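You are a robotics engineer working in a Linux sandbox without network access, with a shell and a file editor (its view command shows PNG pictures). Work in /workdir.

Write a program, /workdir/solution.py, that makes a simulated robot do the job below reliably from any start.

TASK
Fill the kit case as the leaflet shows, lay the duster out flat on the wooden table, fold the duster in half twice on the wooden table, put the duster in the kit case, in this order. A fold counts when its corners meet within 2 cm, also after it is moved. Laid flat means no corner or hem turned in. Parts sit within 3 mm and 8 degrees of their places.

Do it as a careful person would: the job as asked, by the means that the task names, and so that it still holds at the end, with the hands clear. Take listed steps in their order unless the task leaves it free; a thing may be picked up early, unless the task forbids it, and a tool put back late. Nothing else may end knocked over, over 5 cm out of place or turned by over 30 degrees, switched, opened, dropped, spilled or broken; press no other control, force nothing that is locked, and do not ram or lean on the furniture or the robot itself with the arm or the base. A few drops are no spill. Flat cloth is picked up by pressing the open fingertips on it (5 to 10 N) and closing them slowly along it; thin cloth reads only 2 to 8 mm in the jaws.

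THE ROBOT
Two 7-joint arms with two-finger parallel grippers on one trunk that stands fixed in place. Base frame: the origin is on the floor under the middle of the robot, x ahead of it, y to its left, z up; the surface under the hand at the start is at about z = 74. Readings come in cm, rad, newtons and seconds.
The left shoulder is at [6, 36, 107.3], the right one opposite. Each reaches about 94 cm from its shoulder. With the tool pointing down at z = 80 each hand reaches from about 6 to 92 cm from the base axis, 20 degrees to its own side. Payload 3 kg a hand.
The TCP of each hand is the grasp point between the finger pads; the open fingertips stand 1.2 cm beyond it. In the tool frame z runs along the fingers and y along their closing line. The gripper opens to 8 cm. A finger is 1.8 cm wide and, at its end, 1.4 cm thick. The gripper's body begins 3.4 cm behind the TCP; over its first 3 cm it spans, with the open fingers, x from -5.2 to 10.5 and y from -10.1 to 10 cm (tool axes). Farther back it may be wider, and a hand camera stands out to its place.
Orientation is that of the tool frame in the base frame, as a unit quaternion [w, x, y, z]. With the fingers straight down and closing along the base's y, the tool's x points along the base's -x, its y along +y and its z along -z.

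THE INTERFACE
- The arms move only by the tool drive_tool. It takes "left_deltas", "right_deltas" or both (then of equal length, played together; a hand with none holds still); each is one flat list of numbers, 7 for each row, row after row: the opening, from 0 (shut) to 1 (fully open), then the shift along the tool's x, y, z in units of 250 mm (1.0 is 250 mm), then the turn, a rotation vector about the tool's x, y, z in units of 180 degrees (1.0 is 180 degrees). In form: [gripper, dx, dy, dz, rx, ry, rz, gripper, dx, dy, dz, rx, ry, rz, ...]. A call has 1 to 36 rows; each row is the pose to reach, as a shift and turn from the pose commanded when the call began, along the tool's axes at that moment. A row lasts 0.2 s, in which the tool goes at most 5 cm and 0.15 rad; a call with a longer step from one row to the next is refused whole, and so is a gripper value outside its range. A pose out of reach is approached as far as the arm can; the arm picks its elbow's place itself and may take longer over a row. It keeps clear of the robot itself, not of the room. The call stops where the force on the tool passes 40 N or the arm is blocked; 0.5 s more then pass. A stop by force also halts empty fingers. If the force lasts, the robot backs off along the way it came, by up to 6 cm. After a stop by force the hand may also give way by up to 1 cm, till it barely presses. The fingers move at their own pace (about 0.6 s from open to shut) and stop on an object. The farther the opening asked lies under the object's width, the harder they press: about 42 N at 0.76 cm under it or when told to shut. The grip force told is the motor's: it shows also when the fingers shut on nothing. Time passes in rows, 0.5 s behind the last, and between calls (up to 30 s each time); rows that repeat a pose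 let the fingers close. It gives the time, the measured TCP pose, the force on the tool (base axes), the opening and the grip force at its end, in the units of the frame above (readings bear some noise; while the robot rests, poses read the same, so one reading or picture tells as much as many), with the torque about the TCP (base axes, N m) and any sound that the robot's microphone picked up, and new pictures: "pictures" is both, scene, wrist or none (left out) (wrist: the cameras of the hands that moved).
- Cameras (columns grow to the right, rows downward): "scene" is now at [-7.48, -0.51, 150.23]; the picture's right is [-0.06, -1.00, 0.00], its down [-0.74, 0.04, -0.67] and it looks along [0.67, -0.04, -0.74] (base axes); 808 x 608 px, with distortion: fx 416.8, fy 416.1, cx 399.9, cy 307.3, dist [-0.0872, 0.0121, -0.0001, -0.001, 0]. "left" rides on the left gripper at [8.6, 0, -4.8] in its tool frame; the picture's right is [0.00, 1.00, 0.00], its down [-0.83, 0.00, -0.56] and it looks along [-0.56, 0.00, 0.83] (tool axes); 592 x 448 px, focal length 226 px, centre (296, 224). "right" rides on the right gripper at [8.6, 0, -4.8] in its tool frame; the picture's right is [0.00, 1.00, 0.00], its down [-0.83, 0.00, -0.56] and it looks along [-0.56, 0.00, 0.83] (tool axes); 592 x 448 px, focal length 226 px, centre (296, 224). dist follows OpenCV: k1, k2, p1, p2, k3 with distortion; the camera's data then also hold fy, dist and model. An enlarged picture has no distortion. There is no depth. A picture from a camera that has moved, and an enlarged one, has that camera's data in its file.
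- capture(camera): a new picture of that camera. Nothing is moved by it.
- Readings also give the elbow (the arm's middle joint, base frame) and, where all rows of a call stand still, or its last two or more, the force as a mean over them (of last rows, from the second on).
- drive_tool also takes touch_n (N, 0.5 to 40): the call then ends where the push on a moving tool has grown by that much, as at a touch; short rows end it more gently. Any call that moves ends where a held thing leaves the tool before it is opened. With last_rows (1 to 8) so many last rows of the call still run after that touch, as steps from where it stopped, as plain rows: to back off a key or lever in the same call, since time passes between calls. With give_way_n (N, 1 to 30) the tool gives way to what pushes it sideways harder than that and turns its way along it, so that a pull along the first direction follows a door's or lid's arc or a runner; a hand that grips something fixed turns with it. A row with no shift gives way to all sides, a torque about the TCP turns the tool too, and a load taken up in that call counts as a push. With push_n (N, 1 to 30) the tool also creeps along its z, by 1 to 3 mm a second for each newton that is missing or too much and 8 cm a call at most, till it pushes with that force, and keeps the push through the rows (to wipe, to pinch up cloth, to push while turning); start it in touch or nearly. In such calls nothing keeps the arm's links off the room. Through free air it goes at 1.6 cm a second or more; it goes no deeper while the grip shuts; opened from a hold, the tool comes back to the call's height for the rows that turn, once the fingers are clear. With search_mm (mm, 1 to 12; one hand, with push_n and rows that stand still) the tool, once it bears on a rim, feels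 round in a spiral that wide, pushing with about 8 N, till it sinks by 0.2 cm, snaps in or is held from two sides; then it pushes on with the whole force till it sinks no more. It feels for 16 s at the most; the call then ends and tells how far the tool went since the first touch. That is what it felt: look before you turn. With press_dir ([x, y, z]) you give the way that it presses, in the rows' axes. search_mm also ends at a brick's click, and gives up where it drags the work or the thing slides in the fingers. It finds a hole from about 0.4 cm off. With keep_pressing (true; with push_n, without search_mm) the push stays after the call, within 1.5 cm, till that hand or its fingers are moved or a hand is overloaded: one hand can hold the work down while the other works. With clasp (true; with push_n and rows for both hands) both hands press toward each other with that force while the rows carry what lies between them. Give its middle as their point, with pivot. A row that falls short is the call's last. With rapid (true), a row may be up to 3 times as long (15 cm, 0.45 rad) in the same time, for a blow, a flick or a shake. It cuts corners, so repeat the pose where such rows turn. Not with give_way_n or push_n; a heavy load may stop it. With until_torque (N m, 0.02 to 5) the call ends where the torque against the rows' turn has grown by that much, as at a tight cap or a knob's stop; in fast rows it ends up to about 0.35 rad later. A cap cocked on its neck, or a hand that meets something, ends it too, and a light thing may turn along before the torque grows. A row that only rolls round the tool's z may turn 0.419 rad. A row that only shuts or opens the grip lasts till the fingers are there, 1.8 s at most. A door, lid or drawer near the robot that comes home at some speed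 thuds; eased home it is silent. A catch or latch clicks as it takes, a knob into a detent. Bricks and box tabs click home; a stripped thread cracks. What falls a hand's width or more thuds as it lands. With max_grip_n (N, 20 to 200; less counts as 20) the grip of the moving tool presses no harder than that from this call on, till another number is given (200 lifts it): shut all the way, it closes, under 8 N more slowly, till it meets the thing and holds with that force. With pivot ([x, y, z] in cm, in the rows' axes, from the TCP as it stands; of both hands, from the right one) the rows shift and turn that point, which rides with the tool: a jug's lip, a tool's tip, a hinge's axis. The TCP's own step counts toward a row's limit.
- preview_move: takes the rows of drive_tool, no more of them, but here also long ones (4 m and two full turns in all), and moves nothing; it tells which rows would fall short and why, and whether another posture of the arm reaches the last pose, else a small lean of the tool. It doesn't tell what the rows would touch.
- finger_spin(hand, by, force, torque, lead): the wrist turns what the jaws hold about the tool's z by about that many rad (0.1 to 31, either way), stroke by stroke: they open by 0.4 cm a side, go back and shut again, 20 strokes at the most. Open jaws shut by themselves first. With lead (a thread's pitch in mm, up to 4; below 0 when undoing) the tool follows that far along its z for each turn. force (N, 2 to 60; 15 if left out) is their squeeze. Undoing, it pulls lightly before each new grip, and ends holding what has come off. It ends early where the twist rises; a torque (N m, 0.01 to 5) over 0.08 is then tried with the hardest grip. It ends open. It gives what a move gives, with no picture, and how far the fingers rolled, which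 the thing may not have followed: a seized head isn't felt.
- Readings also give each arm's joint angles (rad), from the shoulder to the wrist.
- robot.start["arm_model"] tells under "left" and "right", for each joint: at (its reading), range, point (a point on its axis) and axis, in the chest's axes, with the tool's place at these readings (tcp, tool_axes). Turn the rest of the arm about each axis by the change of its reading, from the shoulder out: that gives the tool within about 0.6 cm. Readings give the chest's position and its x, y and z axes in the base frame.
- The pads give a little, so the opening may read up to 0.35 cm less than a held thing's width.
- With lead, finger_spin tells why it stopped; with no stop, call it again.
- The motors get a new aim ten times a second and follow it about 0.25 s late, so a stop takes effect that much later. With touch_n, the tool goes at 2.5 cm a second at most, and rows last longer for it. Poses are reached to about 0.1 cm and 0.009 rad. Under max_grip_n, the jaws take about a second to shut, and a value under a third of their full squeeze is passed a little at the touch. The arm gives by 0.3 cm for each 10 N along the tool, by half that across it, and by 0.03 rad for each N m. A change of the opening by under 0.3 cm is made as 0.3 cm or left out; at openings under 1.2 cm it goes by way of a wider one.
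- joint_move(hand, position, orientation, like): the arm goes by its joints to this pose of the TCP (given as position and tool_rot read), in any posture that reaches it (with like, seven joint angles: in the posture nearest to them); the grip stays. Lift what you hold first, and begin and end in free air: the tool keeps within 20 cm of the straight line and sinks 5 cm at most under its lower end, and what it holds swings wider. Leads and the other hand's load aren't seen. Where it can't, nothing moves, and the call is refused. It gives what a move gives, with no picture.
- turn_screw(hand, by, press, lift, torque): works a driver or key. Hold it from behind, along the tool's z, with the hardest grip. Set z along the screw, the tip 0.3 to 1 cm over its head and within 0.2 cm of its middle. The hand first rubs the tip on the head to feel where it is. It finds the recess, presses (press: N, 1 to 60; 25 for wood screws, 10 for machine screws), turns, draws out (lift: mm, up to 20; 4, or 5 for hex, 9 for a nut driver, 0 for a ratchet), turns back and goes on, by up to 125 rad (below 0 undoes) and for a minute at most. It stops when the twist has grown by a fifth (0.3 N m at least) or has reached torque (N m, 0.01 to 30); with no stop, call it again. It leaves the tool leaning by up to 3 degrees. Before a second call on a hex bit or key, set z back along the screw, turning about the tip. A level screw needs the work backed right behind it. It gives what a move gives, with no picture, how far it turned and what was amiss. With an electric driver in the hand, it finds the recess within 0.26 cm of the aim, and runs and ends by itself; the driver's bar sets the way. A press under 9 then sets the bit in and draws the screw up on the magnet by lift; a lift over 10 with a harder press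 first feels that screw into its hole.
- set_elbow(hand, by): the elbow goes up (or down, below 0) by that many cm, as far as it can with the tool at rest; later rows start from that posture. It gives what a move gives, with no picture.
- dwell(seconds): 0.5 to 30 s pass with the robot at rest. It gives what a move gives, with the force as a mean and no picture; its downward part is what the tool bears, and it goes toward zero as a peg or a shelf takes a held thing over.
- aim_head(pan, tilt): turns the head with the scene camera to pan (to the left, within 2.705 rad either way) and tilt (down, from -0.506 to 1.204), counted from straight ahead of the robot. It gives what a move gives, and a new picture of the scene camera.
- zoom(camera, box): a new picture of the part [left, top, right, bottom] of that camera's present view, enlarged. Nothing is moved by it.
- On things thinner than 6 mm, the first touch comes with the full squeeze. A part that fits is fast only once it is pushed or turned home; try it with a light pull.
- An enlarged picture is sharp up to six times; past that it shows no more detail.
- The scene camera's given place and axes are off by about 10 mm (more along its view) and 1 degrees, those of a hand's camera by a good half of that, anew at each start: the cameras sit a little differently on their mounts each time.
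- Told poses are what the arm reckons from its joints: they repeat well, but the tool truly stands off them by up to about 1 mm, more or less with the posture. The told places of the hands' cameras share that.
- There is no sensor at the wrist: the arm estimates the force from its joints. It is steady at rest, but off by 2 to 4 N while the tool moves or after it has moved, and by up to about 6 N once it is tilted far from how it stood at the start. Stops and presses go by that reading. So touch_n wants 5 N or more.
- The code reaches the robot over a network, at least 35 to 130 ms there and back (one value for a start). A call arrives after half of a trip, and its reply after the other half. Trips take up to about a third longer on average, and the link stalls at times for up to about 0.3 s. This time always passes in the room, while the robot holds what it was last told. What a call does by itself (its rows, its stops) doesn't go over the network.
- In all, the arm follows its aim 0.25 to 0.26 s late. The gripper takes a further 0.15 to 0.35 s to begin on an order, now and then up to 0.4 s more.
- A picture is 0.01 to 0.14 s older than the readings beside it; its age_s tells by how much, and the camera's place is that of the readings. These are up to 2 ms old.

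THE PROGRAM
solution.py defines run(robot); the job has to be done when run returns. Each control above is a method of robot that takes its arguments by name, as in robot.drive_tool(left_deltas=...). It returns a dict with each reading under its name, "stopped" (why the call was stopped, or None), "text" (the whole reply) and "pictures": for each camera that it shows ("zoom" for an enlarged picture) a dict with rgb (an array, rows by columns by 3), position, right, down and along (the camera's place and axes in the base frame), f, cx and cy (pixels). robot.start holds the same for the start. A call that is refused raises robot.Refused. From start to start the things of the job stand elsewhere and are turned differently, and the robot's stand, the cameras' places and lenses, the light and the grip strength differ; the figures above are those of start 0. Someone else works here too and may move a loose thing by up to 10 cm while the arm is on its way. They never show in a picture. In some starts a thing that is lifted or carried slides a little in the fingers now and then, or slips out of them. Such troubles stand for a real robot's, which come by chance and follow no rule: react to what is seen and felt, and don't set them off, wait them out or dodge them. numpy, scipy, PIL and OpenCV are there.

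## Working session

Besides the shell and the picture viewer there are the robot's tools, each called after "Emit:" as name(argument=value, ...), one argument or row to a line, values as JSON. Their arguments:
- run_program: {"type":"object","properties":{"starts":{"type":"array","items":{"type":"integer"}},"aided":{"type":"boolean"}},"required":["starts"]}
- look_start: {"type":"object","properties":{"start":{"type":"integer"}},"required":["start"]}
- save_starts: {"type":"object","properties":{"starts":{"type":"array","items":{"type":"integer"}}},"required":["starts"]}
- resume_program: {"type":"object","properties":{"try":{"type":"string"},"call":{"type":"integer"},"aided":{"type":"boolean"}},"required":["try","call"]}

Start 0 reads:
time: 0.0
left_position: [66.51, 0.75, 101.78]
left_tool_rot: [0.0, 0.0, 1.0, 0.001]
left_ft_force: [0.0, 0.0, 0.0]
left_ft_torque: [0.0, 0.0, 0.0]
left_gripper_width: 8.0
left_gripper_force: 0.0
left_joint angles: [0.469, 0.52, 0.073, 1.473, -0.04, 1.152, 0.55]
left_elbow: [26.12, 25.08, 130.59]
right_position: [44.3, -39.06, 108.37]
right_tool_rot: [0.0, -0.001, 1.0, 0.0]
right_ft_force: [0.0, 0.0, 0.0]
right_ft_torque: [0.0, 0.0, 0.0]
right_gripper_width: 8.0
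right_gripper_force: 0.1
right_joint angles: [-0.08, -0.515, 0.002, 2.55, 0.0, 1.108, -0.082]
right_elbow: [-2.39, -35.29, 138.9]
chest position: [-0.02, 0.0, 107.3]
chest axes: [[1.0, 0.0, 0.0], [0.0, 1.0, 0.0], [0.0, 0.0, 1.0]]
head pan, tilt: [-0.056, 0.831]
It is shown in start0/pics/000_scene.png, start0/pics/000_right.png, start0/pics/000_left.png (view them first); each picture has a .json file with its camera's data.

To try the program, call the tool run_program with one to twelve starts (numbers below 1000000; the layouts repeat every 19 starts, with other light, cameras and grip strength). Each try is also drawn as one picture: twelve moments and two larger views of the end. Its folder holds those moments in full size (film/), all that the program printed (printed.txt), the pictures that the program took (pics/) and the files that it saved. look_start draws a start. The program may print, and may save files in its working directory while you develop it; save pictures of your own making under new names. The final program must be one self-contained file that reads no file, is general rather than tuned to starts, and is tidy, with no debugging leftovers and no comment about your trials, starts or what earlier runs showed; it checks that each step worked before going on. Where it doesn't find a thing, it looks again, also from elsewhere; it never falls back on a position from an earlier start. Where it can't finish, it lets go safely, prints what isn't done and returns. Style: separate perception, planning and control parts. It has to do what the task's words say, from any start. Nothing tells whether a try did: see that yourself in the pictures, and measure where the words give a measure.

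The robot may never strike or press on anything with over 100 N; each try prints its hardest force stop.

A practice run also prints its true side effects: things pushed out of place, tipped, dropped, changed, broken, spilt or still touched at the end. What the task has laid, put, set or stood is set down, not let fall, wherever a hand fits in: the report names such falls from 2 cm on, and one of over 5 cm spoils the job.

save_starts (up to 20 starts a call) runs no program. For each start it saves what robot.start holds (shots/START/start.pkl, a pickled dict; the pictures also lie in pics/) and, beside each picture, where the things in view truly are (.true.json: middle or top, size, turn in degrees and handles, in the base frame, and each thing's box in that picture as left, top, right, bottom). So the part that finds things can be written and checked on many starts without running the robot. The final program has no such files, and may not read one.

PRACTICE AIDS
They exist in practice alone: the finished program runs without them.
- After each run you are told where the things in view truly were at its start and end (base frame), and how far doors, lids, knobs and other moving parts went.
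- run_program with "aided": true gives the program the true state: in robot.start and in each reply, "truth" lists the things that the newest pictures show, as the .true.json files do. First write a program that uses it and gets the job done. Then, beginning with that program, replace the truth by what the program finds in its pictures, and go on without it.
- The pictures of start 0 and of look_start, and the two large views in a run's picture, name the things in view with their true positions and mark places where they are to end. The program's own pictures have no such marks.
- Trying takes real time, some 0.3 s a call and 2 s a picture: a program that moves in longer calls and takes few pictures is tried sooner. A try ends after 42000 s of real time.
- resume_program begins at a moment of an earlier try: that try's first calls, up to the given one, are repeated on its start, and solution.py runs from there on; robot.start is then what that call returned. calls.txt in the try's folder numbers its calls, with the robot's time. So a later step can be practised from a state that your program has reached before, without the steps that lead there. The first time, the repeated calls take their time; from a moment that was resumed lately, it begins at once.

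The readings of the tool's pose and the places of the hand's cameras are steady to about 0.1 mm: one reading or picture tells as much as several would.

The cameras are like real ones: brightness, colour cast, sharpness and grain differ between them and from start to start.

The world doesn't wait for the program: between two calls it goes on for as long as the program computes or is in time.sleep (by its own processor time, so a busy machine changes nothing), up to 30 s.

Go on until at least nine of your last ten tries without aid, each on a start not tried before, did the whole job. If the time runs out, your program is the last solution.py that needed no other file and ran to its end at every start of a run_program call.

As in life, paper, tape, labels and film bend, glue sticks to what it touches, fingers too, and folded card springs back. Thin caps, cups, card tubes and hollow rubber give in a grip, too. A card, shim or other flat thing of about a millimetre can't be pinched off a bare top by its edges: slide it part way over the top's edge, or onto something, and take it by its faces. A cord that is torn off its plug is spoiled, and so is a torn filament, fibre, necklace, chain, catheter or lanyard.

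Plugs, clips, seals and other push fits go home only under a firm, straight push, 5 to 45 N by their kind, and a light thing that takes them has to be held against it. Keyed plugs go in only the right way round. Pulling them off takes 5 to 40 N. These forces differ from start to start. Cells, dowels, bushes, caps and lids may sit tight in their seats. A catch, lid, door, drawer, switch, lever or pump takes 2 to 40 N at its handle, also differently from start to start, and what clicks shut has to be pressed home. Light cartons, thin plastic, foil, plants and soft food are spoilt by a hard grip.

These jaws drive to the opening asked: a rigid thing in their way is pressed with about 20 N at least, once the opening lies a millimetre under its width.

```bash
cd /workdir; ls -laR . | head -50; cat start0/pics/*.json; nproc; free -g; python3 -c "import sys, numpy, scipy, cv2, PIL; print(sys.version, numpy.__version__, scipy.__version__, cv2.__version__, PIL.__version__)"
```

```text
.:
total 16
drwxr-xr-x  4 agent agent 4096 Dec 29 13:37 .
drwxr-xr-x 22 root  root  4096 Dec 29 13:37 ..
drwxr-xr-x  2 agent agent 4096 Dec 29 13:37 pics
drwxr-xr-x  3 agent agent 4096 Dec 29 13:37 start0

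./pics:
total 8
drwxr-xr-x 2 agent agent 4096 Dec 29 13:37 .
drwxr-xr-x 4 agent agent 4096 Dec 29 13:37 ..

./start0:
total 12
drwxr-xr-x 3 agent agent 4096 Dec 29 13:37 .
drwxr-xr-x 4 agent agent 4096 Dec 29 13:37 ..
drwxr-xr-x 2 agent agent 4096 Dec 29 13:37 pics

./start0/pics:
total 1340
drwxr-xr-x 2 agent agent   4096 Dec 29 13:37 .
drwxr-xr-x 3 agent agent   4096 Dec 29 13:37 ..
-rw-r--r-- 1 agent agent    192 Jan  1  1970 000_left.json
-rw-r--r-- 1 agent agent 358704 Jan  1  1970 000_left.png
-rw-r--r-- 1 agent agent    194 Jan  1  1970 000_right.json
-rw-r--r-- 1 agent agent 341803 Jan  1  1970 000_right.png
-rw-r--r-- 1 agent agent    274 Jan  1  1970 000_scene.json
-rw-r--r-- 1 agent agent 645570 Jan  1  1970 000_scene.png
{"position": [57.91, 0.75, 106.49], "right": [0.0002, 1.0, 0.0006], "down": [0.8272, -0.0005, 0.5619], "along": [0.5619, 0.0004, -0.8272], "f": 226.2, "cx": 296.0, "cy": 224.0, "age_s": 0.042}{"position": [35.7, -39.13, 113.14], "right": [-0.0017, 1.0, -0.0006], "down": [0.8271, 0.0017, 0.5619], "along": [0.5619, 0.0005, -0.8271], "f": 226.2, "cx": 296.0, "cy": 224.0, "age_s": 0.048}{"position": [-7.48, -0.51, 150.23], "right": [-0.0564, -0.9984, 0.0], "down": [-0.737, 0.0416, -0.6746], "along": [0.6735, -0.038, -0.7382], "f": 416.8, "cx": 399.9, "cy": 307.3, "fy": 416.1, "dist": [-0.0872, 0.0121, -0.0001, -0.001, 0], "model": "radial", "age_s": 0.026}2
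               total        used        free      shared  buff/cache   available
Mem:               3           0           3           0           0           3
Swap:              0           0           0
3.13.15 (main, Aug  5 2026, 12:25:43) [GCC 15.3.0] 2.3.5 1.16.1 4.12.0 12.3.0
```

View /workdir/start0/pics/000_scene.png

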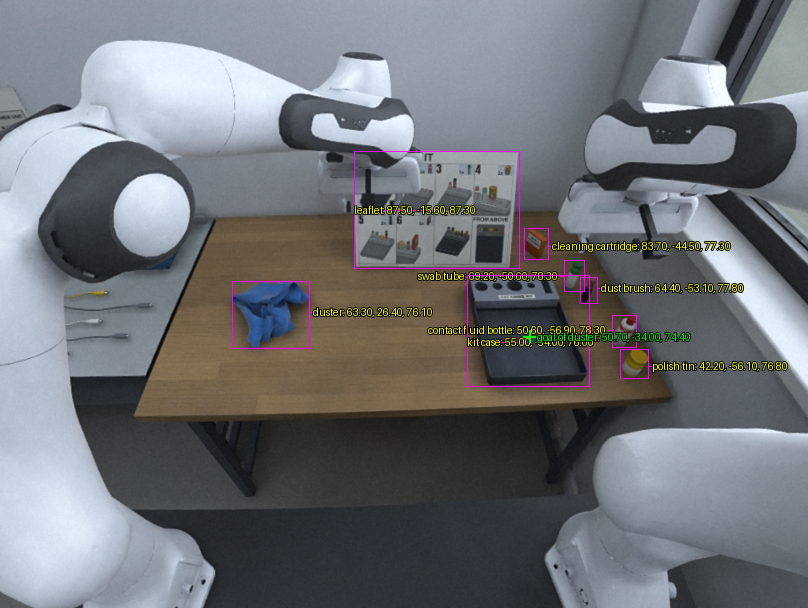

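View /workdir/start0/pics/000_left.png

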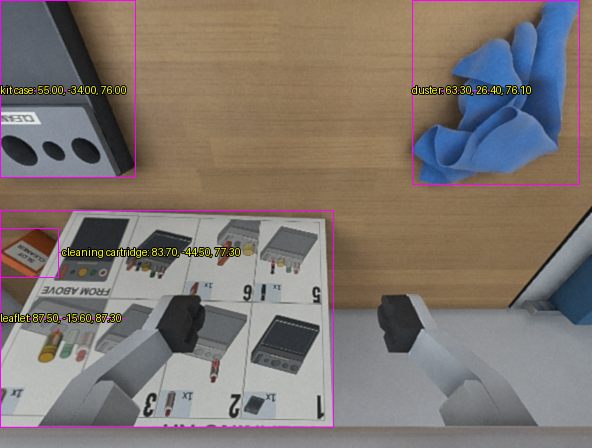

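View /workdir/start0/pics/000_right.png

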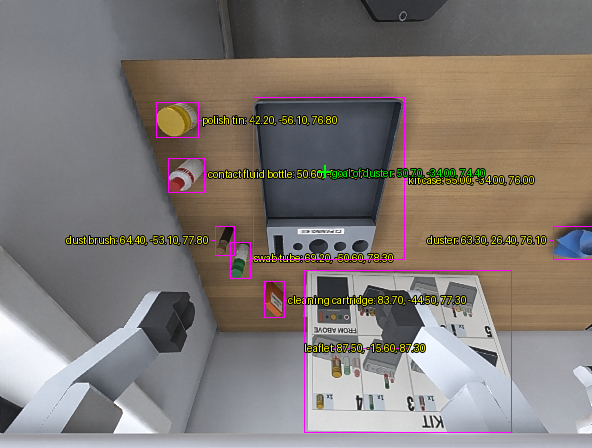

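Emit:
save_starts(
  starts=[0,1,2,3,4,5,6,7,8,9,10,11,12,13,14,15,16,17,18],
)

```text
shots/0: start.pkl, pics/000_scene.true.json, pics/000_right.true.json, pics/000_left.true.json
shots/1: start.pkl, pics/000_scene.true.json, pics/000_right.true.json, pics/000_left.true.json
shots/2: start.pkl, pics/000_scene.true.json, pics/000_right.true.json, pics/000_left.true.json
shots/3: start.pkl, pics/000_scene.true.json, pics/000_right.true.json, pics/000_left.true.json
shots/4: start.pkl, pics/000_scene.true.json, pics/000_right.true.json, pics/000_left.true.json
shots/5: start.pkl, pics/000_scene.true.json, pics/000_right.true.json, pics/000_left.true.json
shots/6: start.pkl, pics/000_scene.true.json, pics/000_right.true.json, pics/000_left.true.json
shots/7: start.pkl, pics/000_scene.true.json, pics/000_right.true.json, pics/000_left.true.json
shots/8: start.pkl, pics/000_scene.true.json, pics/000_right.true.json, pics/000_left.true.json
shots/9: start.pkl, pics/000_scene.true.json, pics/000_right.true.json, pics/000_left.true.json
shots/10: start.pkl, pics/000_scene.true.json, pics/000_right.true.json, pics/000_left.true.json
shots/11: start.pkl, pics/000_scene.true.json, pics/000_right.true.json, pics/000_left.true.json
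shots/12: start.pkl, pics/000_scene.true.json, pics/000_right.true.json, pics/000_left.true.json
shots/13: start.pkl, pics/000_scene.true.json, pics/000_right.true.json, pics/000_left.true.json
shots/14: start.pkl, pics/000_scene.true.json, pics/000_right.true.json, pics/000_left.true.json
shots/15: start.pkl, pics/000_scene.true.json, pics/000_right.true.json, pics/000_left.true.json
shots/16: start.pkl, pics/000_scene.true.json, pics/000_right.true.json, pics/000_left.true.json
shots/17: start.pkl, pics/000_scene.true.json, pics/000_right.true.json, pics/000_left.true.json
shots/18: start.pkl, pics/000_scene.true.json, pics/000_right.true.json, pics/000_left.true.json
```

```bash
cd /workdir; ls -R shots/0; cat shots/0/pics/000_scene.true.json; echo; python3 -c "
import pickle
d=pickle.load(open('shots/0/start.pkl','rb'))
for k,v in d.items():
    if k=='pictures':
        for c,p in v.items(): print(c,{a:(b if a!='rgb' else b.shape) for a,b in p.items()})
    else: print(k,':',v)
"
```

```text
shots/0:
pics
start.pkl

shots/0/pics:
000_left.json
000_left.png
000_left.true.json
000_right.json
000_right.png
000_right.true.json
000_scene.json
000_scene.png
000_scene.true.json
{"time_s": 0.0, "things": [{"name": "contact fluid bottle", "centre": [50.6, -56.9, 78.3], "size": [3.1, 3.1, 8.6], "yaw": -3.0, "tilt": 0, "foot_top_z": [74.0, 82.6], "box": [612, 315, 636, 347]}, {"name": "swab tube", "centre": [69.2, -50.6, 78.3], "size": [2.4, 2.4, 8.6], "yaw": 2.0, "tilt": 0, "foot_top_z": [74.0, 82.6], "box": [564, 260, 584, 291]}, {"name": "polish tin", "centre": [42.2, -56.1, 76.8], "size": [3.7, 3.7, 5.6], "yaw": 97.0, "tilt": 0, "foot_top_z": [74.0, 79.6], "box": [620, 349, 648, 378]}, {"name": "dust brush", "centre": [64.4, -53.1, 77.8], "size": [1.9, 1.9, 7.6], "yaw":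 -86.0, "tilt": 0, "foot_top_z": [74.0, 81.6], "box": [580, 277, 597, 303]}, {"name": "cleaning cartridge", "centre": [83.7, -44.5, 77.3], "size": [5.8, 1.7, 6.6], "yaw": -151.0, "tilt": 0, "foot_top_z": [74.0, 80.6], "box": [524, 228, 548, 259]}, {"name": "duster", "centre": [63.3, 26.4, 76.1], "corners": [[51.3, 28.1, 74.8], [65.8, 17.2, 75.7], [71.8, 19.9, 74.3], [66.7, 36.3, 76.2]], "top_z": 80.1, "own_corners": [[58.1, 19.7, 74.2], [51.3, 28.1, 74.8], [67.1, 22.5, 79.4], [64.8, 20.5, 74.1]], "lies_open": 0.21, "box": [232, 281, 309, 348]}, {"name": "wooden table", "top": [70.0, -6.5, 74.0], "size": [112.0, 68.0], "yaw": 90.0}, {"name": "kit case", "top": [50.7, -34.0, 74.4], "size": [20.6, 20.4], "yaw": 90.0}, {"name": "leaflet", "centre": [87.5, -15.6, 87.3], "size": [42.0, 19.3, 26.5], "yaw": -93.0, "tilt": 0, "foot_top_z": [74.0, 100.5], "box": [354, 151, 519, 268]}, {"name": "kit case", "centre": [55.0, -34.0, 76.0], "size": [21.6, 30.0, 4.0], "yaw": -90.0, "tilt": 0, "foot_top_z": [74.0, 78.0], "box": [467, 275, 589, 386]}]}
stopped : None
text : time: 0.0
left_position: [66.51, 0.75, 101.78]
left_tool_rot: [0.0, 0.0, 1.0, 0.001]
left_ft_force: [0.0, 0.0, 0.0]
left_ft_torque: [0.0, 0.0, 0.0]
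left_gripper_width: 8.0
left_gripper_force: 0.0
left_joint angles: [0.469, 0.52, 0.073, 1.473, -0.04, 1.152, 0.55]
left_elbow: [26.12, 25.08, 130.59]
right_position: [44.3, -39.06, 108.37]
right_tool_rot: [0.0, -0.001, 1.0, 0.0]
right_ft_force: [0.0, 0.0, 0.0]
right_ft_torque: [0.0, 0.0, 0.0]
right_gripper_width: 8.0
right_gripper_force: 0.1
right_joint angles: [-0.08, -0.515, 0.002, 2.55, 0.0, 1.108, -0.082]
right_elbow: [-2.39, -35.29, 138.9]
chest position: [-0.02, 0.0, 107.3]
chest axes: [[1.0, 0.0, 0.0], [0.0, 1.0, 0.0], [0.0, 0.0, 1.0]]
head pan, tilt: [-0.056, 0.831]
time : 0.0
left_position : [66.51, 0.75, 101.78]
left_tool_rot : [0.0, 0.0, 1.0, 0.001]
left_ft_force : [0.0, 0.0, 0.0]
left_ft_torque : [0.0, 0.0, 0.0]
left_gripper_width : 8.0
left_gripper_force : 0.0
left_joint angles : [0.469, 0.52, 0.073, 1.473, -0.04, 1.152, 0.55]
left_elbow : [26.12, 25.08, 130.59]
right_position : [44.3, -39.06, 108.37]
right_tool_rot : [0.0, -0.001, 1.0, 0.0]
right_ft_force : [0.0, 0.0, 0.0]
right_ft_torque : [0.0, 0.0, 0.0]
right_gripper_width : 8.0
right_gripper_force : 0.1
right_joint angles : [-0.08, -0.515, 0.002, 2.55, 0.0, 1.108, -0.082]
right_elbow : [-2.39, -35.29, 138.9]
chest position : [-0.02, 0.0, 107.3]
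chest axes : [[1.0, 0.0, 0.0], [0.0, 1.0, 0.0], [0.0, 0.0, 1.0]]
head pan, tilt : [-0.056, 0.831]
scene {'position': array([ -7.48,  -0.51, 150.23]), 'right': array([-0.0564, -0.9984,  0.    ]), 'down': array([-0.737 ,  0.0416, -0.6746]), 'along': array([ 0.6735, -0.038 , -0.7382]), 'f': 416.8, 'cx': 399.9, 'cy': 307.3, 'fy': 416.1, 'dist': array([-0.0872,  0.0121, -0.0001, -0.001 ,  0.    ]), 'model': 'radial', 'age_s': 0.026, 'rgb': (608, 808, 3)}
right {'position': array([ 35.7 , -39.13, 113.14]), 'right': array([-1.7e-03,  1.0e+00, -6.0e-04]), 'down': array([0.8271, 0.0017, 0.5619]), 'along': array([ 5.619e-01,  5.000e-04, -8.271e-01]), 'f': 226.2, 'cx': 296.0, 'cy': 224.0, 'age_s': 0.048, 'rgb': (448, 592, 3)}
left {'position': array([ 57.91,   0.75, 106.49]), 'right': array([2.e-04, 1.e+00, 6.e-04]), 'down': array([ 8.272e-01, -5.000e-04,  5.619e-01]), 'along': array([ 5.619e-01,  4.000e-04, -8.272e-01]), 'f': 226.2, 'cx': 296.0, 'cy': 224.0, 'age_s': 0.042, 'rgb': (448, 592, 3)}
arm_model : {'left': {'at': [0.46914, 0.52011, 0.074, 1.47236, -0.04102, 1.15139, 0.54978], 'range': [[-2.86234, 2.86234], [-1.72788, 1.72788], [-2.86234, 2.86234], [0.10472, 3.03687], [-2.86234, 2.86234], [-0.57596, 3.12414], [-3.64774, 2.07694]], 'point': [[6.0, 36.0, 0.0], [6.0, 36.0, 0.0], [20.01, 28.9, 27.42], [26.1, 25.13, 23.33], [59.03, 5.33, 15.19], [59.03, 5.33, 15.19], [66.53, 0.74, 4.48]], 'axis': [[0.0, 0.0, -1.0], [0.4521, 0.892, 0.0], [-0.4433, 0.2247, -0.8678], [0.5081, 0.8605, -0.0368], [-0.7784, 0.4771, 0.408], [0.5228, 0.8525, 0.0006], [0.0005, -0.001, 1.0]], 'slides': [False, False, False, False, False, False, False], 'tcp': [66.52, 0.75, -5.52], 'tool_axes': [[-1.0, 0.0003, 0.0005], [0.0003, 1.0, 0.001], [-0.0005, 0.001, -1.0]]}, 'right': {'at': [-0.08116, -0.51522, 0.00122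, 2.5494, 0.00035, 1.10811, -0.08186], 'range': [[-2.86234, 2.86234], [-1.72788, 1.72788], [-2.86234, 2.86234], [0.10472, 3.03687], [-2.86234, 2.86234], [-0.57596, 3.12414], [-3.64774, 2.07694]], 'point': [[6.0, -36.0, 0.0], [6.0, -36.0, 0.0], [-9.52, -34.74, 27.5], [-2.36, -35.31, 31.56], [35.55, -38.36, 21.78], [35.55, -38.36, 21.78], [44.32, -39.06, 11.07]], 'axis': [[0.0, 0.0, 1.0], [0.081, 0.9967, 0.0], [-0.4911, 0.0399, 0.8702], [0.0799, 0.9968, -0.0006], [0.8916, -0.0718, -0.447], [0.0801, 0.9968, -0.0003], [-0.0007, -0.0002, -1.0]], 'slides': [False, False, False, False, False, False, False], 'tcp': [44.31, -39.07, 1.07], 'tool_axes': [[-1.0, -0.0017, 0.0007], [-0.0017, 1.0, -0.0002], [-0.0007, -0.0002, -1.0]]}}
```

```bash
cd /workdir; mkdir -p v; python3 -c "
import cv2, numpy as np
for g,ids in enumerate([range(0,6),range(6,12),range(12,18)]):
    ims=[cv2.imread(f'shots/{i}/pics/000_scene.png') for i in ids]
    ims=[cv2.putText(im.copy(),str(i),(10,30),0,1,(0,0,255),2) for im,i in zip(ims,ids)]
    ims=[im[60:500,40:790] for im in ims]
    m=np.vstack([np.hstack(ims[k:k+2]) for k in (0,2,4)])
    cv2.imwrite(f'v/m{g}.png',m)
"
```

```text
(no output)
```

View /workdir/v/m0.png

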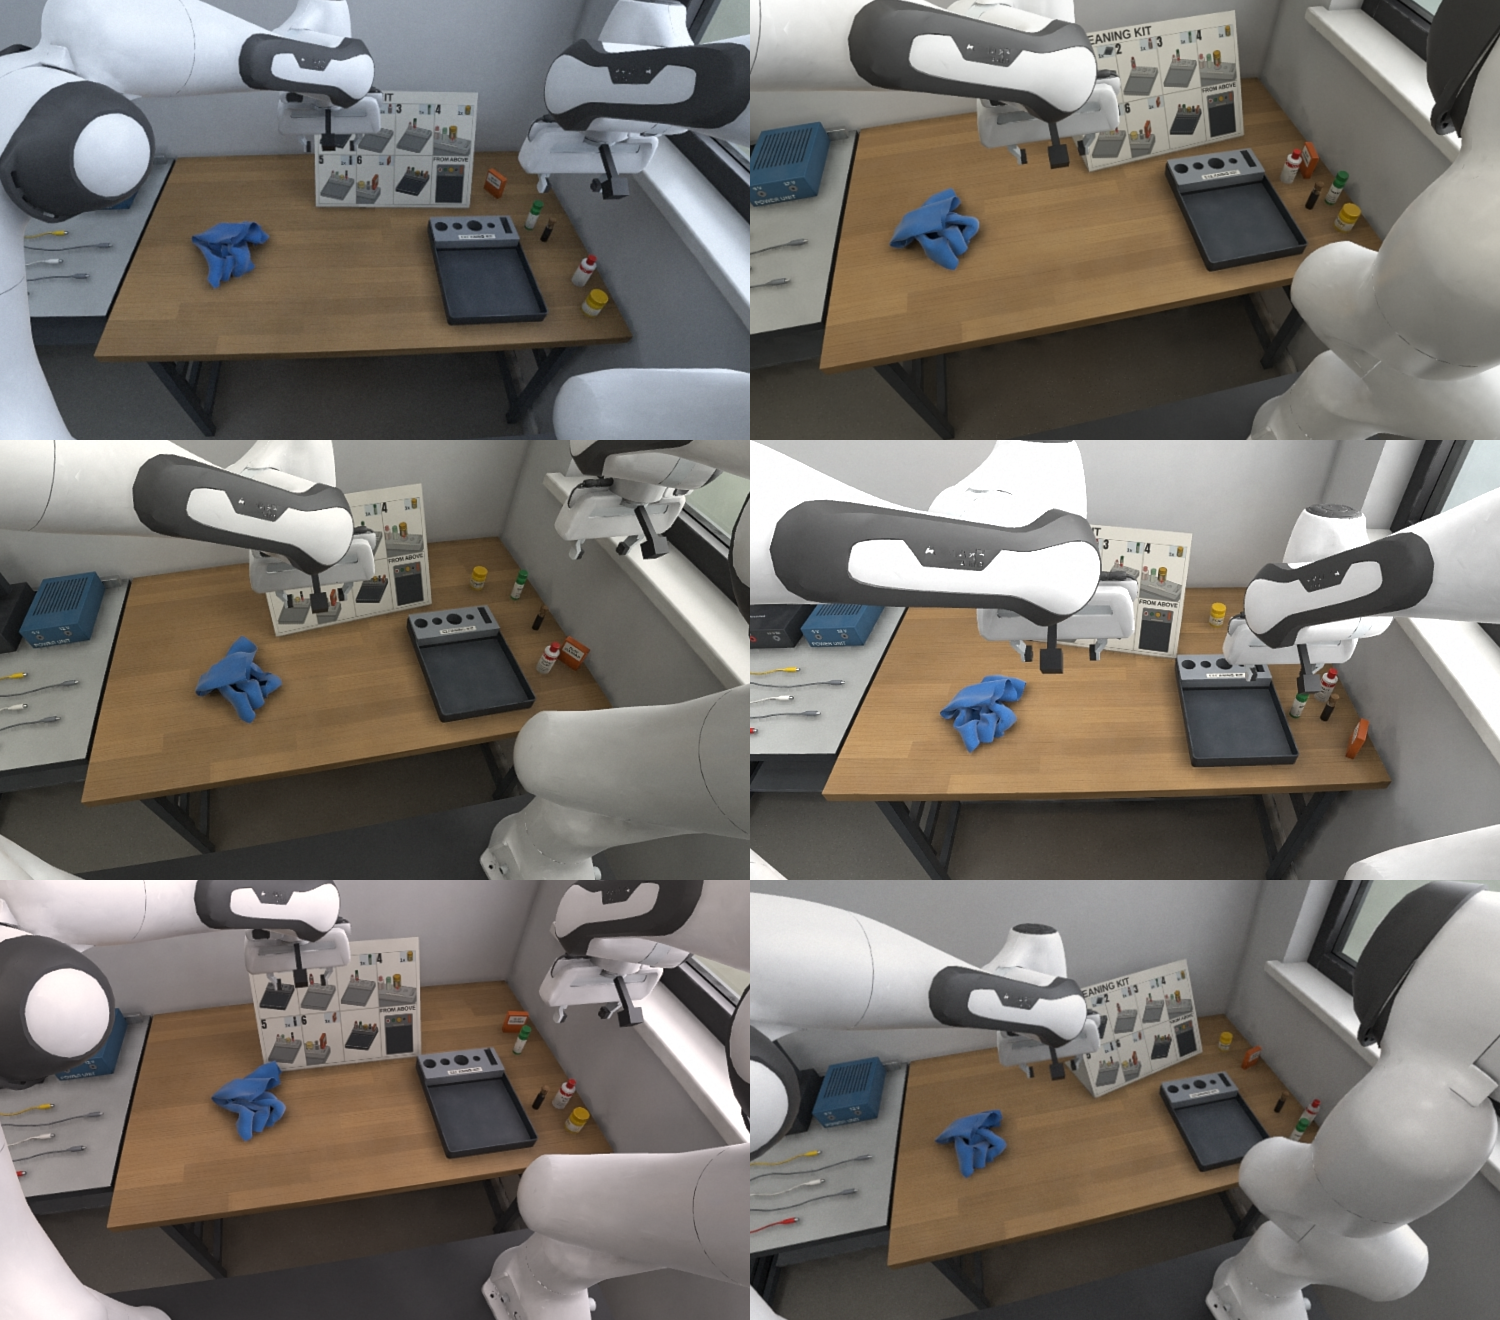

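View /workdir/v/m1.png

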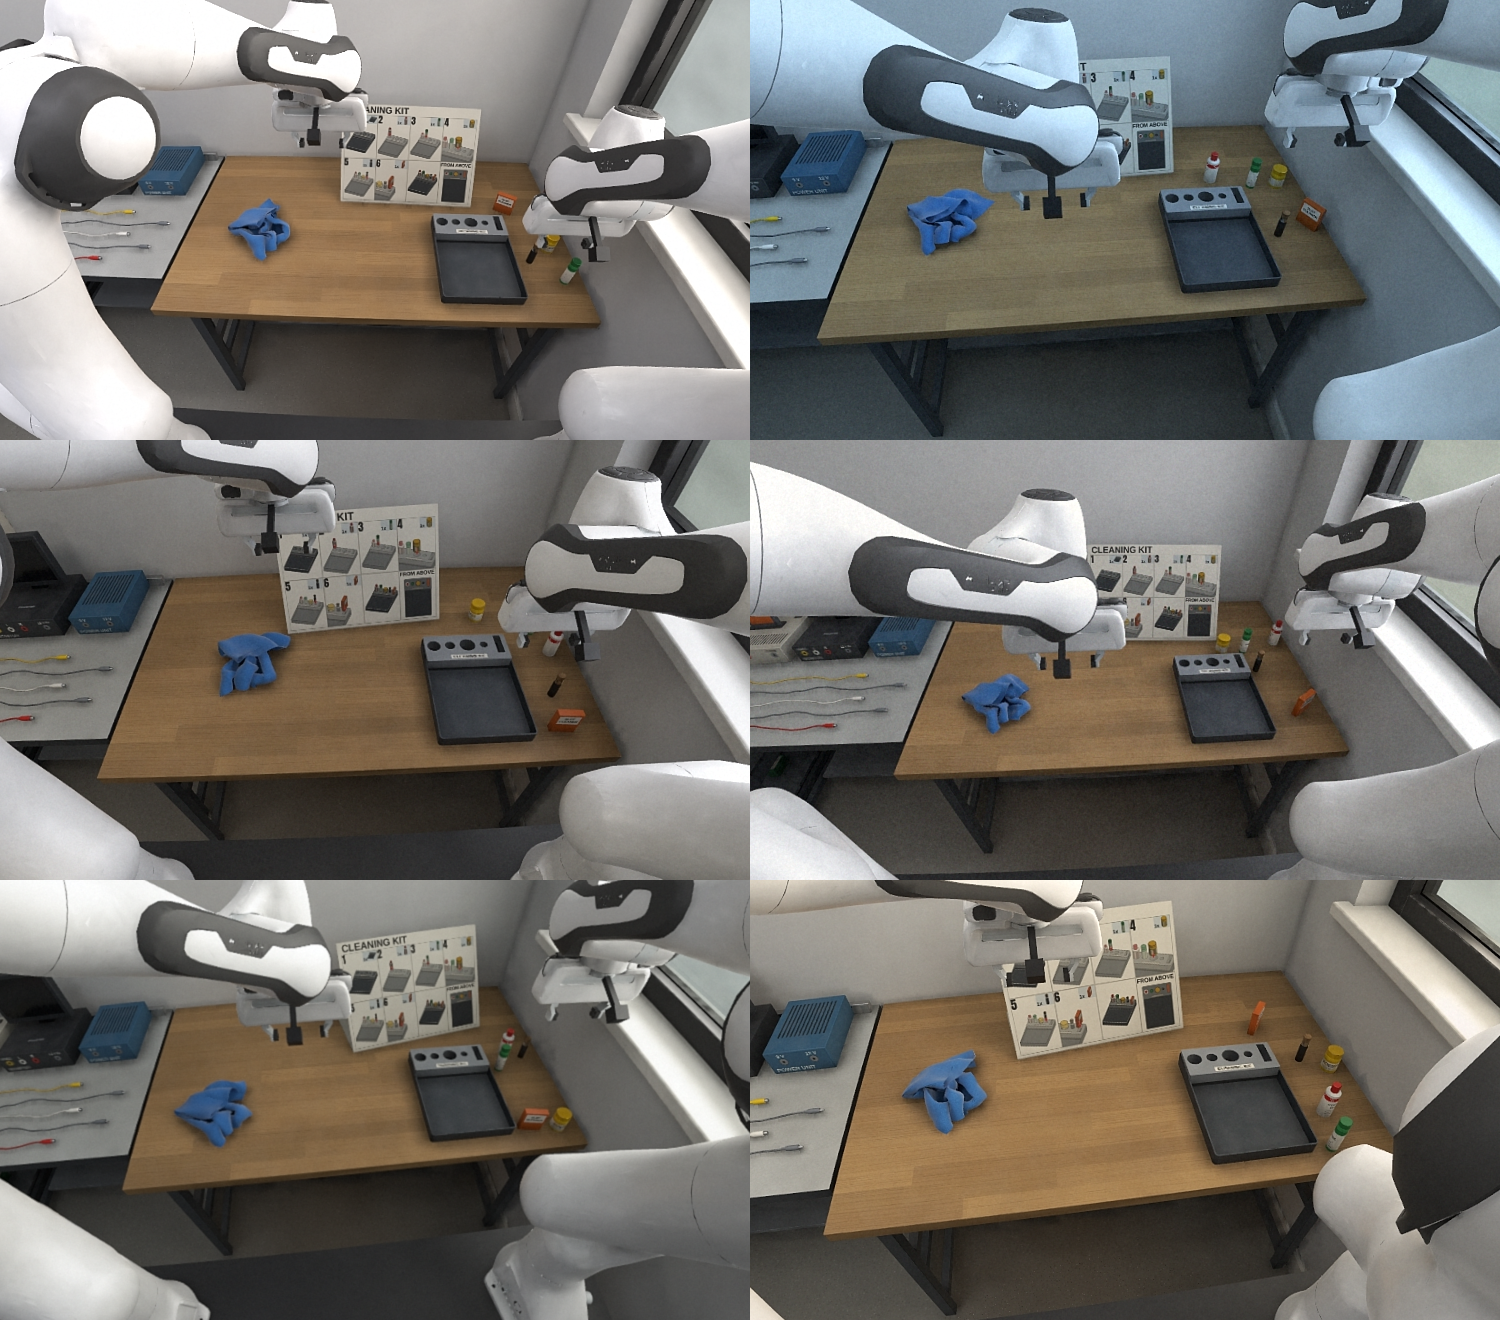

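```bash
cd /workdir; python3 -c "
import json,glob,pickle
for i in range(19):
    th={}
    for c in ('scene','left','right'):
        for t in json.load(open(f'shots/{i}/pics/000_{c}.true.json'))['things']:
            th[t['name']+('_top' if 'top' in t else '')]=t
    d=pickle.load(open(f'shots/{i}/start.pkl','rb'))
    print('==',i,d['left_position'],d['right_position'],d['chest position'],d['head pan, tilt'])
    for n,t in th.items():
        if n=='duster': print('  ',n,t['centre'],t['top_z'],t['lies_open'])
        else: print('  ',n,t.get('centre',t.get('top')),t['size'],t['yaw'])
"
```

```text
== 0 [66.51, 0.75, 101.78] [44.3, -39.06, 108.37] [-0.02, 0.0, 107.3] [-0.056, 0.831]
   contact fluid bottle [50.6, -56.9, 78.3] [3.1, 3.1, 8.6] -3.0
   swab tube [69.2, -50.6, 78.3] [2.4, 2.4, 8.6] 2.0
   polish tin [42.2, -56.1, 76.8] [3.7, 3.7, 5.6] 97.0
   dust brush [64.4, -53.1, 77.8] [1.9, 1.9, 7.6] -86.0
   cleaning cartridge [83.7, -44.5, 77.3] [5.8, 1.7, 6.6] -151.0
   duster [63.3, 26.4, 76.1] 80.1 0.21
   wooden table_top [70.0, -6.5, 74.0] [112.0, 68.0] 90.0
   kit case_top [50.7, -34.0, 74.4] [20.6, 20.4] 90.0
   leaflet [87.5, -15.6, 87.3] [42.0, 19.3, 26.5] -93.0
   kit case [55.0, -34.0, 76.0] [21.6, 30.0, 4.0] -90.0
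== 1 [48.14, -6.02, 103.2] [19.28, -75.84, 112.64] [0.0, -0.0, 107.3] [-0.223, 0.913]
   contact fluid bottle [61.5, -61.2, 78.3] [3.1, 3.1, 8.6] -57.0
   swab tube [52.5, -67.8, 78.3] [2.4, 2.4, 8.6] -130.0
   polish tin [45.0, -66.7, 76.8] [3.7, 3.7, 5.6] 165.0
   dust brush [52.0, -62.2, 77.8] [1.9, 1.9, 7.6] -112.0
   cleaning cartridge [63.4, -66.7, 77.3] [5.8, 1.7, 6.6] -12.0
   duster [62.5, 19.4, 76.2] 79.7 0.21
   wooden table_top [70.0, -16.5, 74.0] [112.0, 68.0] 90.0
   kit case_top [50.7, -44.0, 74.4] [20.6, 20.4] 90.0
== 2 [48.28, -5.21, 101.24] [43.25, -53.9, 108.94] [-0.0, -0.0, 107.29] [-0.187, 0.916]
   contact fluid bottle [45.0, -57.0, 78.3] [3.1, 3.1, 8.6] -132.0
   swab tube [70.4, -60.9, 78.3] [2.4, 2.4, 8.6] -67.0
   polish tin [76.8, -51.9, 76.8] [3.7, 3.7, 5.6] -117.0
   dust brush [58.1, -61.4, 77.8] [1.9, 1.9, 7.6] -55.0
   cleaning cartridge [45.8, -64.0, 77.3] [5.8, 1.7, 6.6] -150.0
   duster [53.9, 13.9, 76.3] 80.1 0.21
   wooden table_top [65.0, -11.5, 74.0] [112.0, 68.0] 90.0
   kit case_top [45.7, -39.0, 74.4] [20.6, 20.4] 90.0
   leaflet [78.6, -15.1, 87.3] [42.0, 19.3, 26.5] -84.0
   kit case [50.0, -39.0, 76.0] [21.6, 30.0, 4.0] -90.0
== 3 [40.73, 5.03, 109.05] [46.43, -30.02, 98.69] [-0.0, -0.01, 107.29] [-0.033, 0.785]
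   contact fluid bottle [63.5, -51.5, 78.3] [3.1, 3.1, 8.6] -150.0
   swab tube [58.4, -43.5, 78.3] [2.4, 2.4, 8.6] -45.0
   polish tin [91.9, -31.8, 76.8] [3.7, 3.7, 5.6] -74.0
   dust brush [57.1, -49.9, 77.8] [1.9, 1.9, 7.6] -62.0
   cleaning cartridge [48.5, -53.0, 77.3] [5.8, 1.7, 6.6] 149.0
   duster [61.0, 26.1, 76.1] 80.2 0.22
   wooden table_top [75.0, -1.5, 74.0] [112.0, 68.0] 90.0
   kit case_top [55.7, -29.0, 74.4] [20.6, 20.4] 90.0
   kit case [60.0, -29.0, 76.0] [21.6, 30.0, 4.0] -90.0
== 4 [64.37, -0.96, 103.12] [42.58, -50.53, 106.43] [-0.02, 0.01, 107.3] [-0.166, 0.916]
   contact fluid bottle [46.1, -61.3, 78.3] [3.1, 3.1, 8.6] -86.0
   swab tube [65.8, -58.1, 78.3] [2.4, 2.4, 8.6] 113.0
   polish tin [38.8, -61.4, 76.8] [3.7, 3.7, 5.6] 128.0
   dust brush [46.2, -54.9, 77.8] [1.9, 1.9, 7.6] -90.0
   cleaning cartridge [74.5, -60.2, 77.3] [5.8, 1.7, 6.6] 81.0
   duster [58.6, 15.0, 75.9] 79.7 0.22
   wooden table_top [65.0, -11.5, 74.0] [112.0, 68.0] 90.0
   kit case_top [45.7, -39.0, 74.4] [20.6, 20.4] 90.0
   leaflet [77.6, -9.7, 87.3] [42.0, 19.3, 26.5] -90.0
   kit case [50.0, -39.0, 76.0] [21.6, 30.0, 4.0] -90.0
== 5 [52.85, -6.8, 99.96] [19.23, -75.87, 105.35] [-0.01, 0.01, 107.31] [-0.262, 0.869]
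   contact fluid bottle [42.9, -75.0, 78.3] [3.1, 3.1, 8.6] 29.0
   swab tube [37.5, -67.2, 78.3] [2.4, 2.4, 8.6] -101.0
   polish tin [79.7, -67.6, 76.8] [3.7, 3.7, 5.6] -94.0
   dust brush [48.9, -69.4, 77.8] [1.9, 1.9, 7.6] -101.0
   cleaning cartridge [69.4, -71.5, 77.3] [5.8, 1.7, 6.6] -70.0
   duster [59.5, 15.6, 76.4] 80.6 0.2
   wooden table_top [65.0, -21.5, 74.0] [112.0, 68.0] 90.0
   kit case_top [45.7, -49.0, 74.4] [20.6, 20.4] 90.0
== 6 [64.67, 11.84, 107.28] [42.88, -38.96, 99.43] [-0.0, 0.0, 107.31] [0.014, 0.808]
   contact fluid bottle [81.4, -53.9, 78.3] [3.1, 3.1, 8.6] -150.0
   swab tube [53.0, -52.8, 78.3] [2.4, 2.4, 8.6] 63.0
   polish tin [65.0, -51.5, 76.8] [3.7, 3.7, 5.6] -90.0
   dust brush [59.9, -44.9, 77.8] [1.9, 1.9, 7.6] -106.0
   cleaning cartridge [81.2, -42.0, 77.3] [5.8, 1.7, 6.6] 61.0
   duster [69.0, 32.7, 76.3] 80.7 0.22
   wooden table_top [75.0, -1.5, 74.0] [112.0, 68.0] 90.0
   kit case_top [55.7, -29.0, 74.4] [20.6, 20.4] 90.0
   kit case [60.0, -29.0, 76.0] [21.6, 30.0, 4.0] -90.0
   leaflet [92.5, -11.2, 87.3] [42.0, 19.3, 26.5] -92.0
== 7 [48.51, 1.47, 102.68] [54.46, -42.93, 108.42] [-0.01, -0.01, 107.31] [-0.089, 0.815]
   contact fluid bottle [87.7, -38.9, 78.3] [3.1, 3.1, 8.6] 146.0
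   swab tube [84.2, -49.2, 78.3] [2.4, 2.4, 8.6] 1.0
   polish tin [84.4, -56.4, 76.8] [3.7, 3.7, 5.6] 124.0
   dust brush [65.5, -50.1, 77.8] [1.9, 1.9, 7.6] -85.0
   cleaning cartridge [68.4, -58.9, 77.3] [5.8, 1.7, 6.6] -150.0
   duster [76.7, 29.7, 76.1] 79.8 0.24
   wooden table_top [80.0, -6.5, 74.0] [112.0, 68.0] 90.0
   kit case_top [60.7, -34.0, 74.4] [20.6, 20.4] 90.0
   kit case [65.0, -34.0, 76.0] [21.6, 30.0, 4.0] -90.0
== 8 [57.9, 11.8, 109.2] [38.66, -34.16, 102.22] [0.0, -0.02, 107.31] [-0.03, 0.881]
   contact fluid bottle [61.4, -52.0, 78.3] [3.1, 3.1, 8.6] 59.0
   swab tube [69.1, -49.1, 78.3] [2.4, 2.4, 8.6] -98.0
   polish tin [75.4, -35.1, 76.8] [3.7, 3.7, 5.6] -173.0
   dust brush [47.6, -47.9, 77.8] [1.9, 1.9, 7.6] -123.0
   cleaning cartridge [37.8, -46.7, 77.3] [5.8, 1.7, 6.6] -95.0
   duster [61.7, 25.6, 76.2] 79.8 0.23
   wooden table_top [65.0, -1.5, 74.0] [112.0, 68.0] 90.0
   kit case_top [45.7, -29.0, 74.4] [20.6, 20.4] 90.0
   kit case [50.0, -29.0, 76.0] [21.6, 30.0, 4.0] -90.0
   leaflet [82.7, -3.2, 87.3] [42.0, 19.3, 26.5] -85.0
== 9 [40.81, 4.74, 106.99] [48.05, -47.87, 104.28] [0.02, -0.01, 107.31] [-0.045, 0.806]
   contact fluid bottle [84.0, -58.7, 78.3] [3.1, 3.1, 8.6] 156.0
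   swab tube [80.0, -47.0, 78.3] [2.4, 2.4, 8.6] -41.0
   polish tin [80.8, -40.2, 76.8] [3.7, 3.7, 5.6] -7.0
   dust brush [71.0, -48.4, 77.8] [1.9, 1.9, 7.6] -66.0
   cleaning cartridge [54.0, -55.4, 77.3] [5.8, 1.7, 6.6] 122.0
   duster [62.0, 27.8, 76.2] 80.7 0.22
   wooden table_top [75.0, -6.5, 74.0] [112.0, 68.0] 90.0
   kit case_top [55.7, -34.0, 74.4] [20.6, 20.4] 90.0
   kit case [60.0, -34.0, 76.0] [21.6, 30.0, 4.0] -90.0
== 10 [48.26, 4.93, 104.07] [44.24, -47.84, 107.87] [-0.01, 0.01, 107.31] [-0.119, 0.92]
   contact fluid bottle [69.7, -52.5, 78.3] [3.1, 3.1, 8.6] 113.0
   swab tube [63.2, -48.7, 78.3] [2.4, 2.4, 8.6] -24.0
   polish tin [41.2, -57.0, 76.8] [3.7, 3.7, 5.6] -98.0
   dust brush [67.6, -57.3, 77.8] [1.9, 1.9, 7.6] -67.0
   cleaning cartridge [41.7, -49.4, 77.3] [5.8, 1.7, 6.6] 80.0
   duster [55.6, 30.5, 76.0] 79.6 0.22
   wooden table_top [70.0, -6.5, 74.0] [112.0, 68.0] 90.0
   kit case_top [50.7, -34.0, 74.4] [20.6, 20.4] 90.0
   kit case [55.0, -34.0, 76.0] [21.6, 30.0, 4.0] -90.0
== 11 [56.52, 1.3, 108.51] [18.1, -64.29, 112.94] [0.0, 0.01, 107.29] [-0.143, 0.88]
   contact fluid bottle [50.0, -56.3, 78.3] [3.1, 3.1, 8.6] -64.0
   swab tube [40.6, -53.7, 78.3] [2.4, 2.4, 8.6] 161.0
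   polish tin [63.2, -63.5, 76.8] [3.7, 3.7, 5.6] -124.0
   dust brush [66.8, -57.5, 77.8] [1.9, 1.9, 7.6] -114.0
   cleaning cartridge [79.5, -50.5, 77.3] [5.8, 1.7, 6.6] -37.0
   duster [67.7, 25.0, 76.2] 80.2 0.23
   wooden table_top [70.0, -11.5, 74.0] [112.0, 68.0] 90.0
   kit case_top [50.7, -39.0, 74.4] [20.6, 20.4] 90.0
   leaflet [88.3, -10.4, 87.3] [42.0, 19.3, 26.5] -82.0
== 12 [56.35, -1.93, 108.69] [40.27, -45.17, 106.94] [0.02, -0.0, 107.29] [-0.164, 0.915]
   contact fluid bottle [55.8, -57.5, 78.3] [3.1, 3.1, 8.6] -1.0
   swab tube [45.2, -54.2, 78.3] [2.4, 2.4, 8.6] 139.0
   polish tin [76.1, -45.5, 76.8] [3.7, 3.7, 5.6] -103.0
   dust brush [50.9, -59.1, 77.8] [1.9, 1.9, 7.6] -118.0
   cleaning cartridge [63.1, -54.4, 77.3] [5.8, 1.7, 6.6] 39.0
   duster [54.5, 15.4, 76.2] 80.1 0.23
   wooden table_top [65.0, -11.5, 74.0] [112.0, 68.0] 90.0
   kit case_top [45.7, -39.0, 74.4] [20.6, 20.4] 90.0
   kit case [50.0, -39.0, 76.0] [21.6, 30.0, 4.0] -90.0
   leaflet [79.1, -12.0, 87.3] [42.0, 19.3, 26.5] -87.0
== 13 [48.15, -5.93, 98.83] [40.16, -54.31, 101.56] [0.01, 0.01, 107.29] [-0.344, 0.935]
   contact fluid bottle [56.4, -69.9, 78.3] [3.1, 3.1, 8.6] -35.0
   swab tube [41.7, -74.0, 78.3] [2.4, 2.4, 8.6] 39.0
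   polish tin [66.4, -69.8, 76.8] [3.7, 3.7, 5.6] 5.0
   dust brush [45.2, -65.8, 77.8] [1.9, 1.9, 7.6] -61.0
   cleaning cartridge [70.7, -58.3, 77.3] [5.8, 1.7, 6.6] -166.0
   duster [56.8, 15.5, 76.3] 80.2 0.2
   wooden table_top [65.0, -21.5, 74.0] [112.0, 68.0] 90.0
   kit case_top [45.7, -49.0, 74.4] [20.6, 20.4] 90.0
   kit case [50.0, -49.0, 76.0] [21.6, 30.0, 4.0] -90.0
   leaflet [82.1, -24.4, 87.3] [42.0, 19.3, 26.5] -88.0
== 14 [67.01, 11.65, 107.37] [43.36, -35.26, 99.8] [-0.01, -0.0, 107.29] [-0.037, 0.84]
   contact fluid bottle [83.8, -41.7, 78.3] [3.1, 3.1, 8.6] 93.0
   swab tube [48.1, -47.8, 78.3] [2.4, 2.4, 8.6] 87.0
   polish tin [65.6, -52.8, 76.8] [3.7, 3.7, 5.6] 132.0
   dust brush [57.9, -48.3, 77.8] [1.9, 1.9, 7.6] -52.0
   cleaning cartridge [80.8, -54.2, 77.3] [5.8, 1.7, 6.6] 18.0
   duster [68.2, 31.0, 76.3] 80.5 0.21
   wooden table_top [75.0, -1.5, 74.0] [112.0, 68.0] 90.0
   kit case_top [55.7, -29.0, 74.4] [20.6, 20.4] 90.0
   kit case [60.0, -29.0, 76.0] [21.6, 30.0, 4.0] -90.0
   leaflet [90.4, -14.9, 87.3] [42.0, 19.3, 26.5] -95.0
== 15 [65.19, 0.61, 107.25] [40.17, -39.97, 101.28] [-0.01, 0.01, 107.3] [-0.108, 0.939]
   contact fluid bottle [69.9, -41.8, 78.3] [3.1, 3.1, 8.6] 125.0
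   swab tube [64.2, -39.6, 78.3] [2.4, 2.4, 8.6] 54.0
   polish tin [51.5, -57.0, 76.8] [3.7, 3.7, 5.6] -15.0
   dust brush [43.1, -51.0, 77.8] [1.9, 1.9, 7.6] -65.0
   cleaning cartridge [33.4, -51.1, 77.3] [5.8, 1.7, 6.6] -24.0
   duster [54.4, 27.2, 76.1] 80.2 0.23
   wooden table_top [60.0, -6.5, 74.0] [112.0, 68.0] 90.0
   kit case_top [40.7, -34.0, 74.4] [20.6, 20.4] 90.0
   leaflet [75.6, -5.7, 87.3] [42.0, 19.3, 26.5] -80.0
   kit case [45.0, -34.0, 76.0] [21.6, 30.0, 4.0] -90.0
== 16 [40.9, 3.31, 106.69] [49.48, -34.16, 99.45] [-0.02, -0.01, 107.31] [-0.017, 0.812]
   contact fluid bottle [83.6, -40.5, 78.3] [3.1, 3.1, 8.6] -100.0
   swab tube [46.1, -43.6, 78.3] [2.4, 2.4, 8.6] 40.0
   polish tin [54.3, -47.1, 76.8] [3.7, 3.7, 5.6] 168.0
   dust brush [68.1, -48.1, 77.8] [1.9, 1.9, 7.6] -103.0
   cleaning cartridge [74.4, -47.0, 77.3] [5.8, 1.7, 6.6] 115.0
   duster [71.9, 30.1, 76.1] 80.3 0.22
   wooden table_top [75.0, -1.5, 74.0] [112.0, 68.0] 90.0
   kit case_top [55.7, -29.0, 74.4] [20.6, 20.4] 90.0
   kit case [60.0, -29.0, 76.0] [21.6, 30.0, 4.0] -90.0
== 17 [47.56, -9.51, 100.69] [39.76, -46.42, 101.76] [0.0, 0.0, 107.3] [-0.255, 0.915]
   contact fluid bottle [73.6, -58.9, 78.3] [3.1, 3.1, 8.6] -154.0
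   swab tube [33.0, -59.4, 78.3] [2.4, 2.4, 8.6] 47.0
   polish tin [33.5, -68.2, 76.8] [3.7, 3.7, 5.6] 140.0
   dust brush [49.1, -58.5, 77.8] [1.9, 1.9, 7.6] -70.0
   cleaning cartridge [65.1, -61.2, 77.3] [5.8, 1.7, 6.6] -3.0
   duster [48.2, 10.9, 76.3] 80.3 0.2
   wooden table_top [60.0, -16.5, 74.0] [112.0, 68.0] 90.0
   kit case_top [40.7, -44.0, 74.4] [20.6, 20.4] 90.0
   kit case [45.0, -44.0, 76.0] [21.6, 30.0, 4.0] -90.0
   leaflet [78.8, -23.6, 87.3] [42.0, 19.3, 26.5] -99.0
== 18 [57.22, 12.58, 106.95] [40.3, -35.47, 104.84] [-0.01, 0.0, 107.3] [-0.023, 0.853]
   contact fluid bottle [49.8, -52.6, 78.3] [3.1, 3.1, 8.6] 2.0
   swab tube [55.3, -47.7, 78.3] [2.4, 2.4, 8.6] -1.0
   polish tin [65.5, -45.5, 76.8] [3.7, 3.7, 5.6] -148.0
   dust brush [71.5, -51.6, 77.8] [1.9, 1.9, 7.6] -113.0
   cleaning cartridge [43.4, -51.3, 77.3] [5.8, 1.7, 6.6] 74.0
   duster [71.9, 35.1, 76.4] 81.3 0.21
   wooden table_top [75.0, -1.5, 74.0] [112.0, 68.0] 90.0
   kit case_top [55.7, -29.0, 74.4] [20.6, 20.4] 90.0
   kit case [60.0, -29.0, 76.0] [21.6, 30.0, 4.0] -90.0
```

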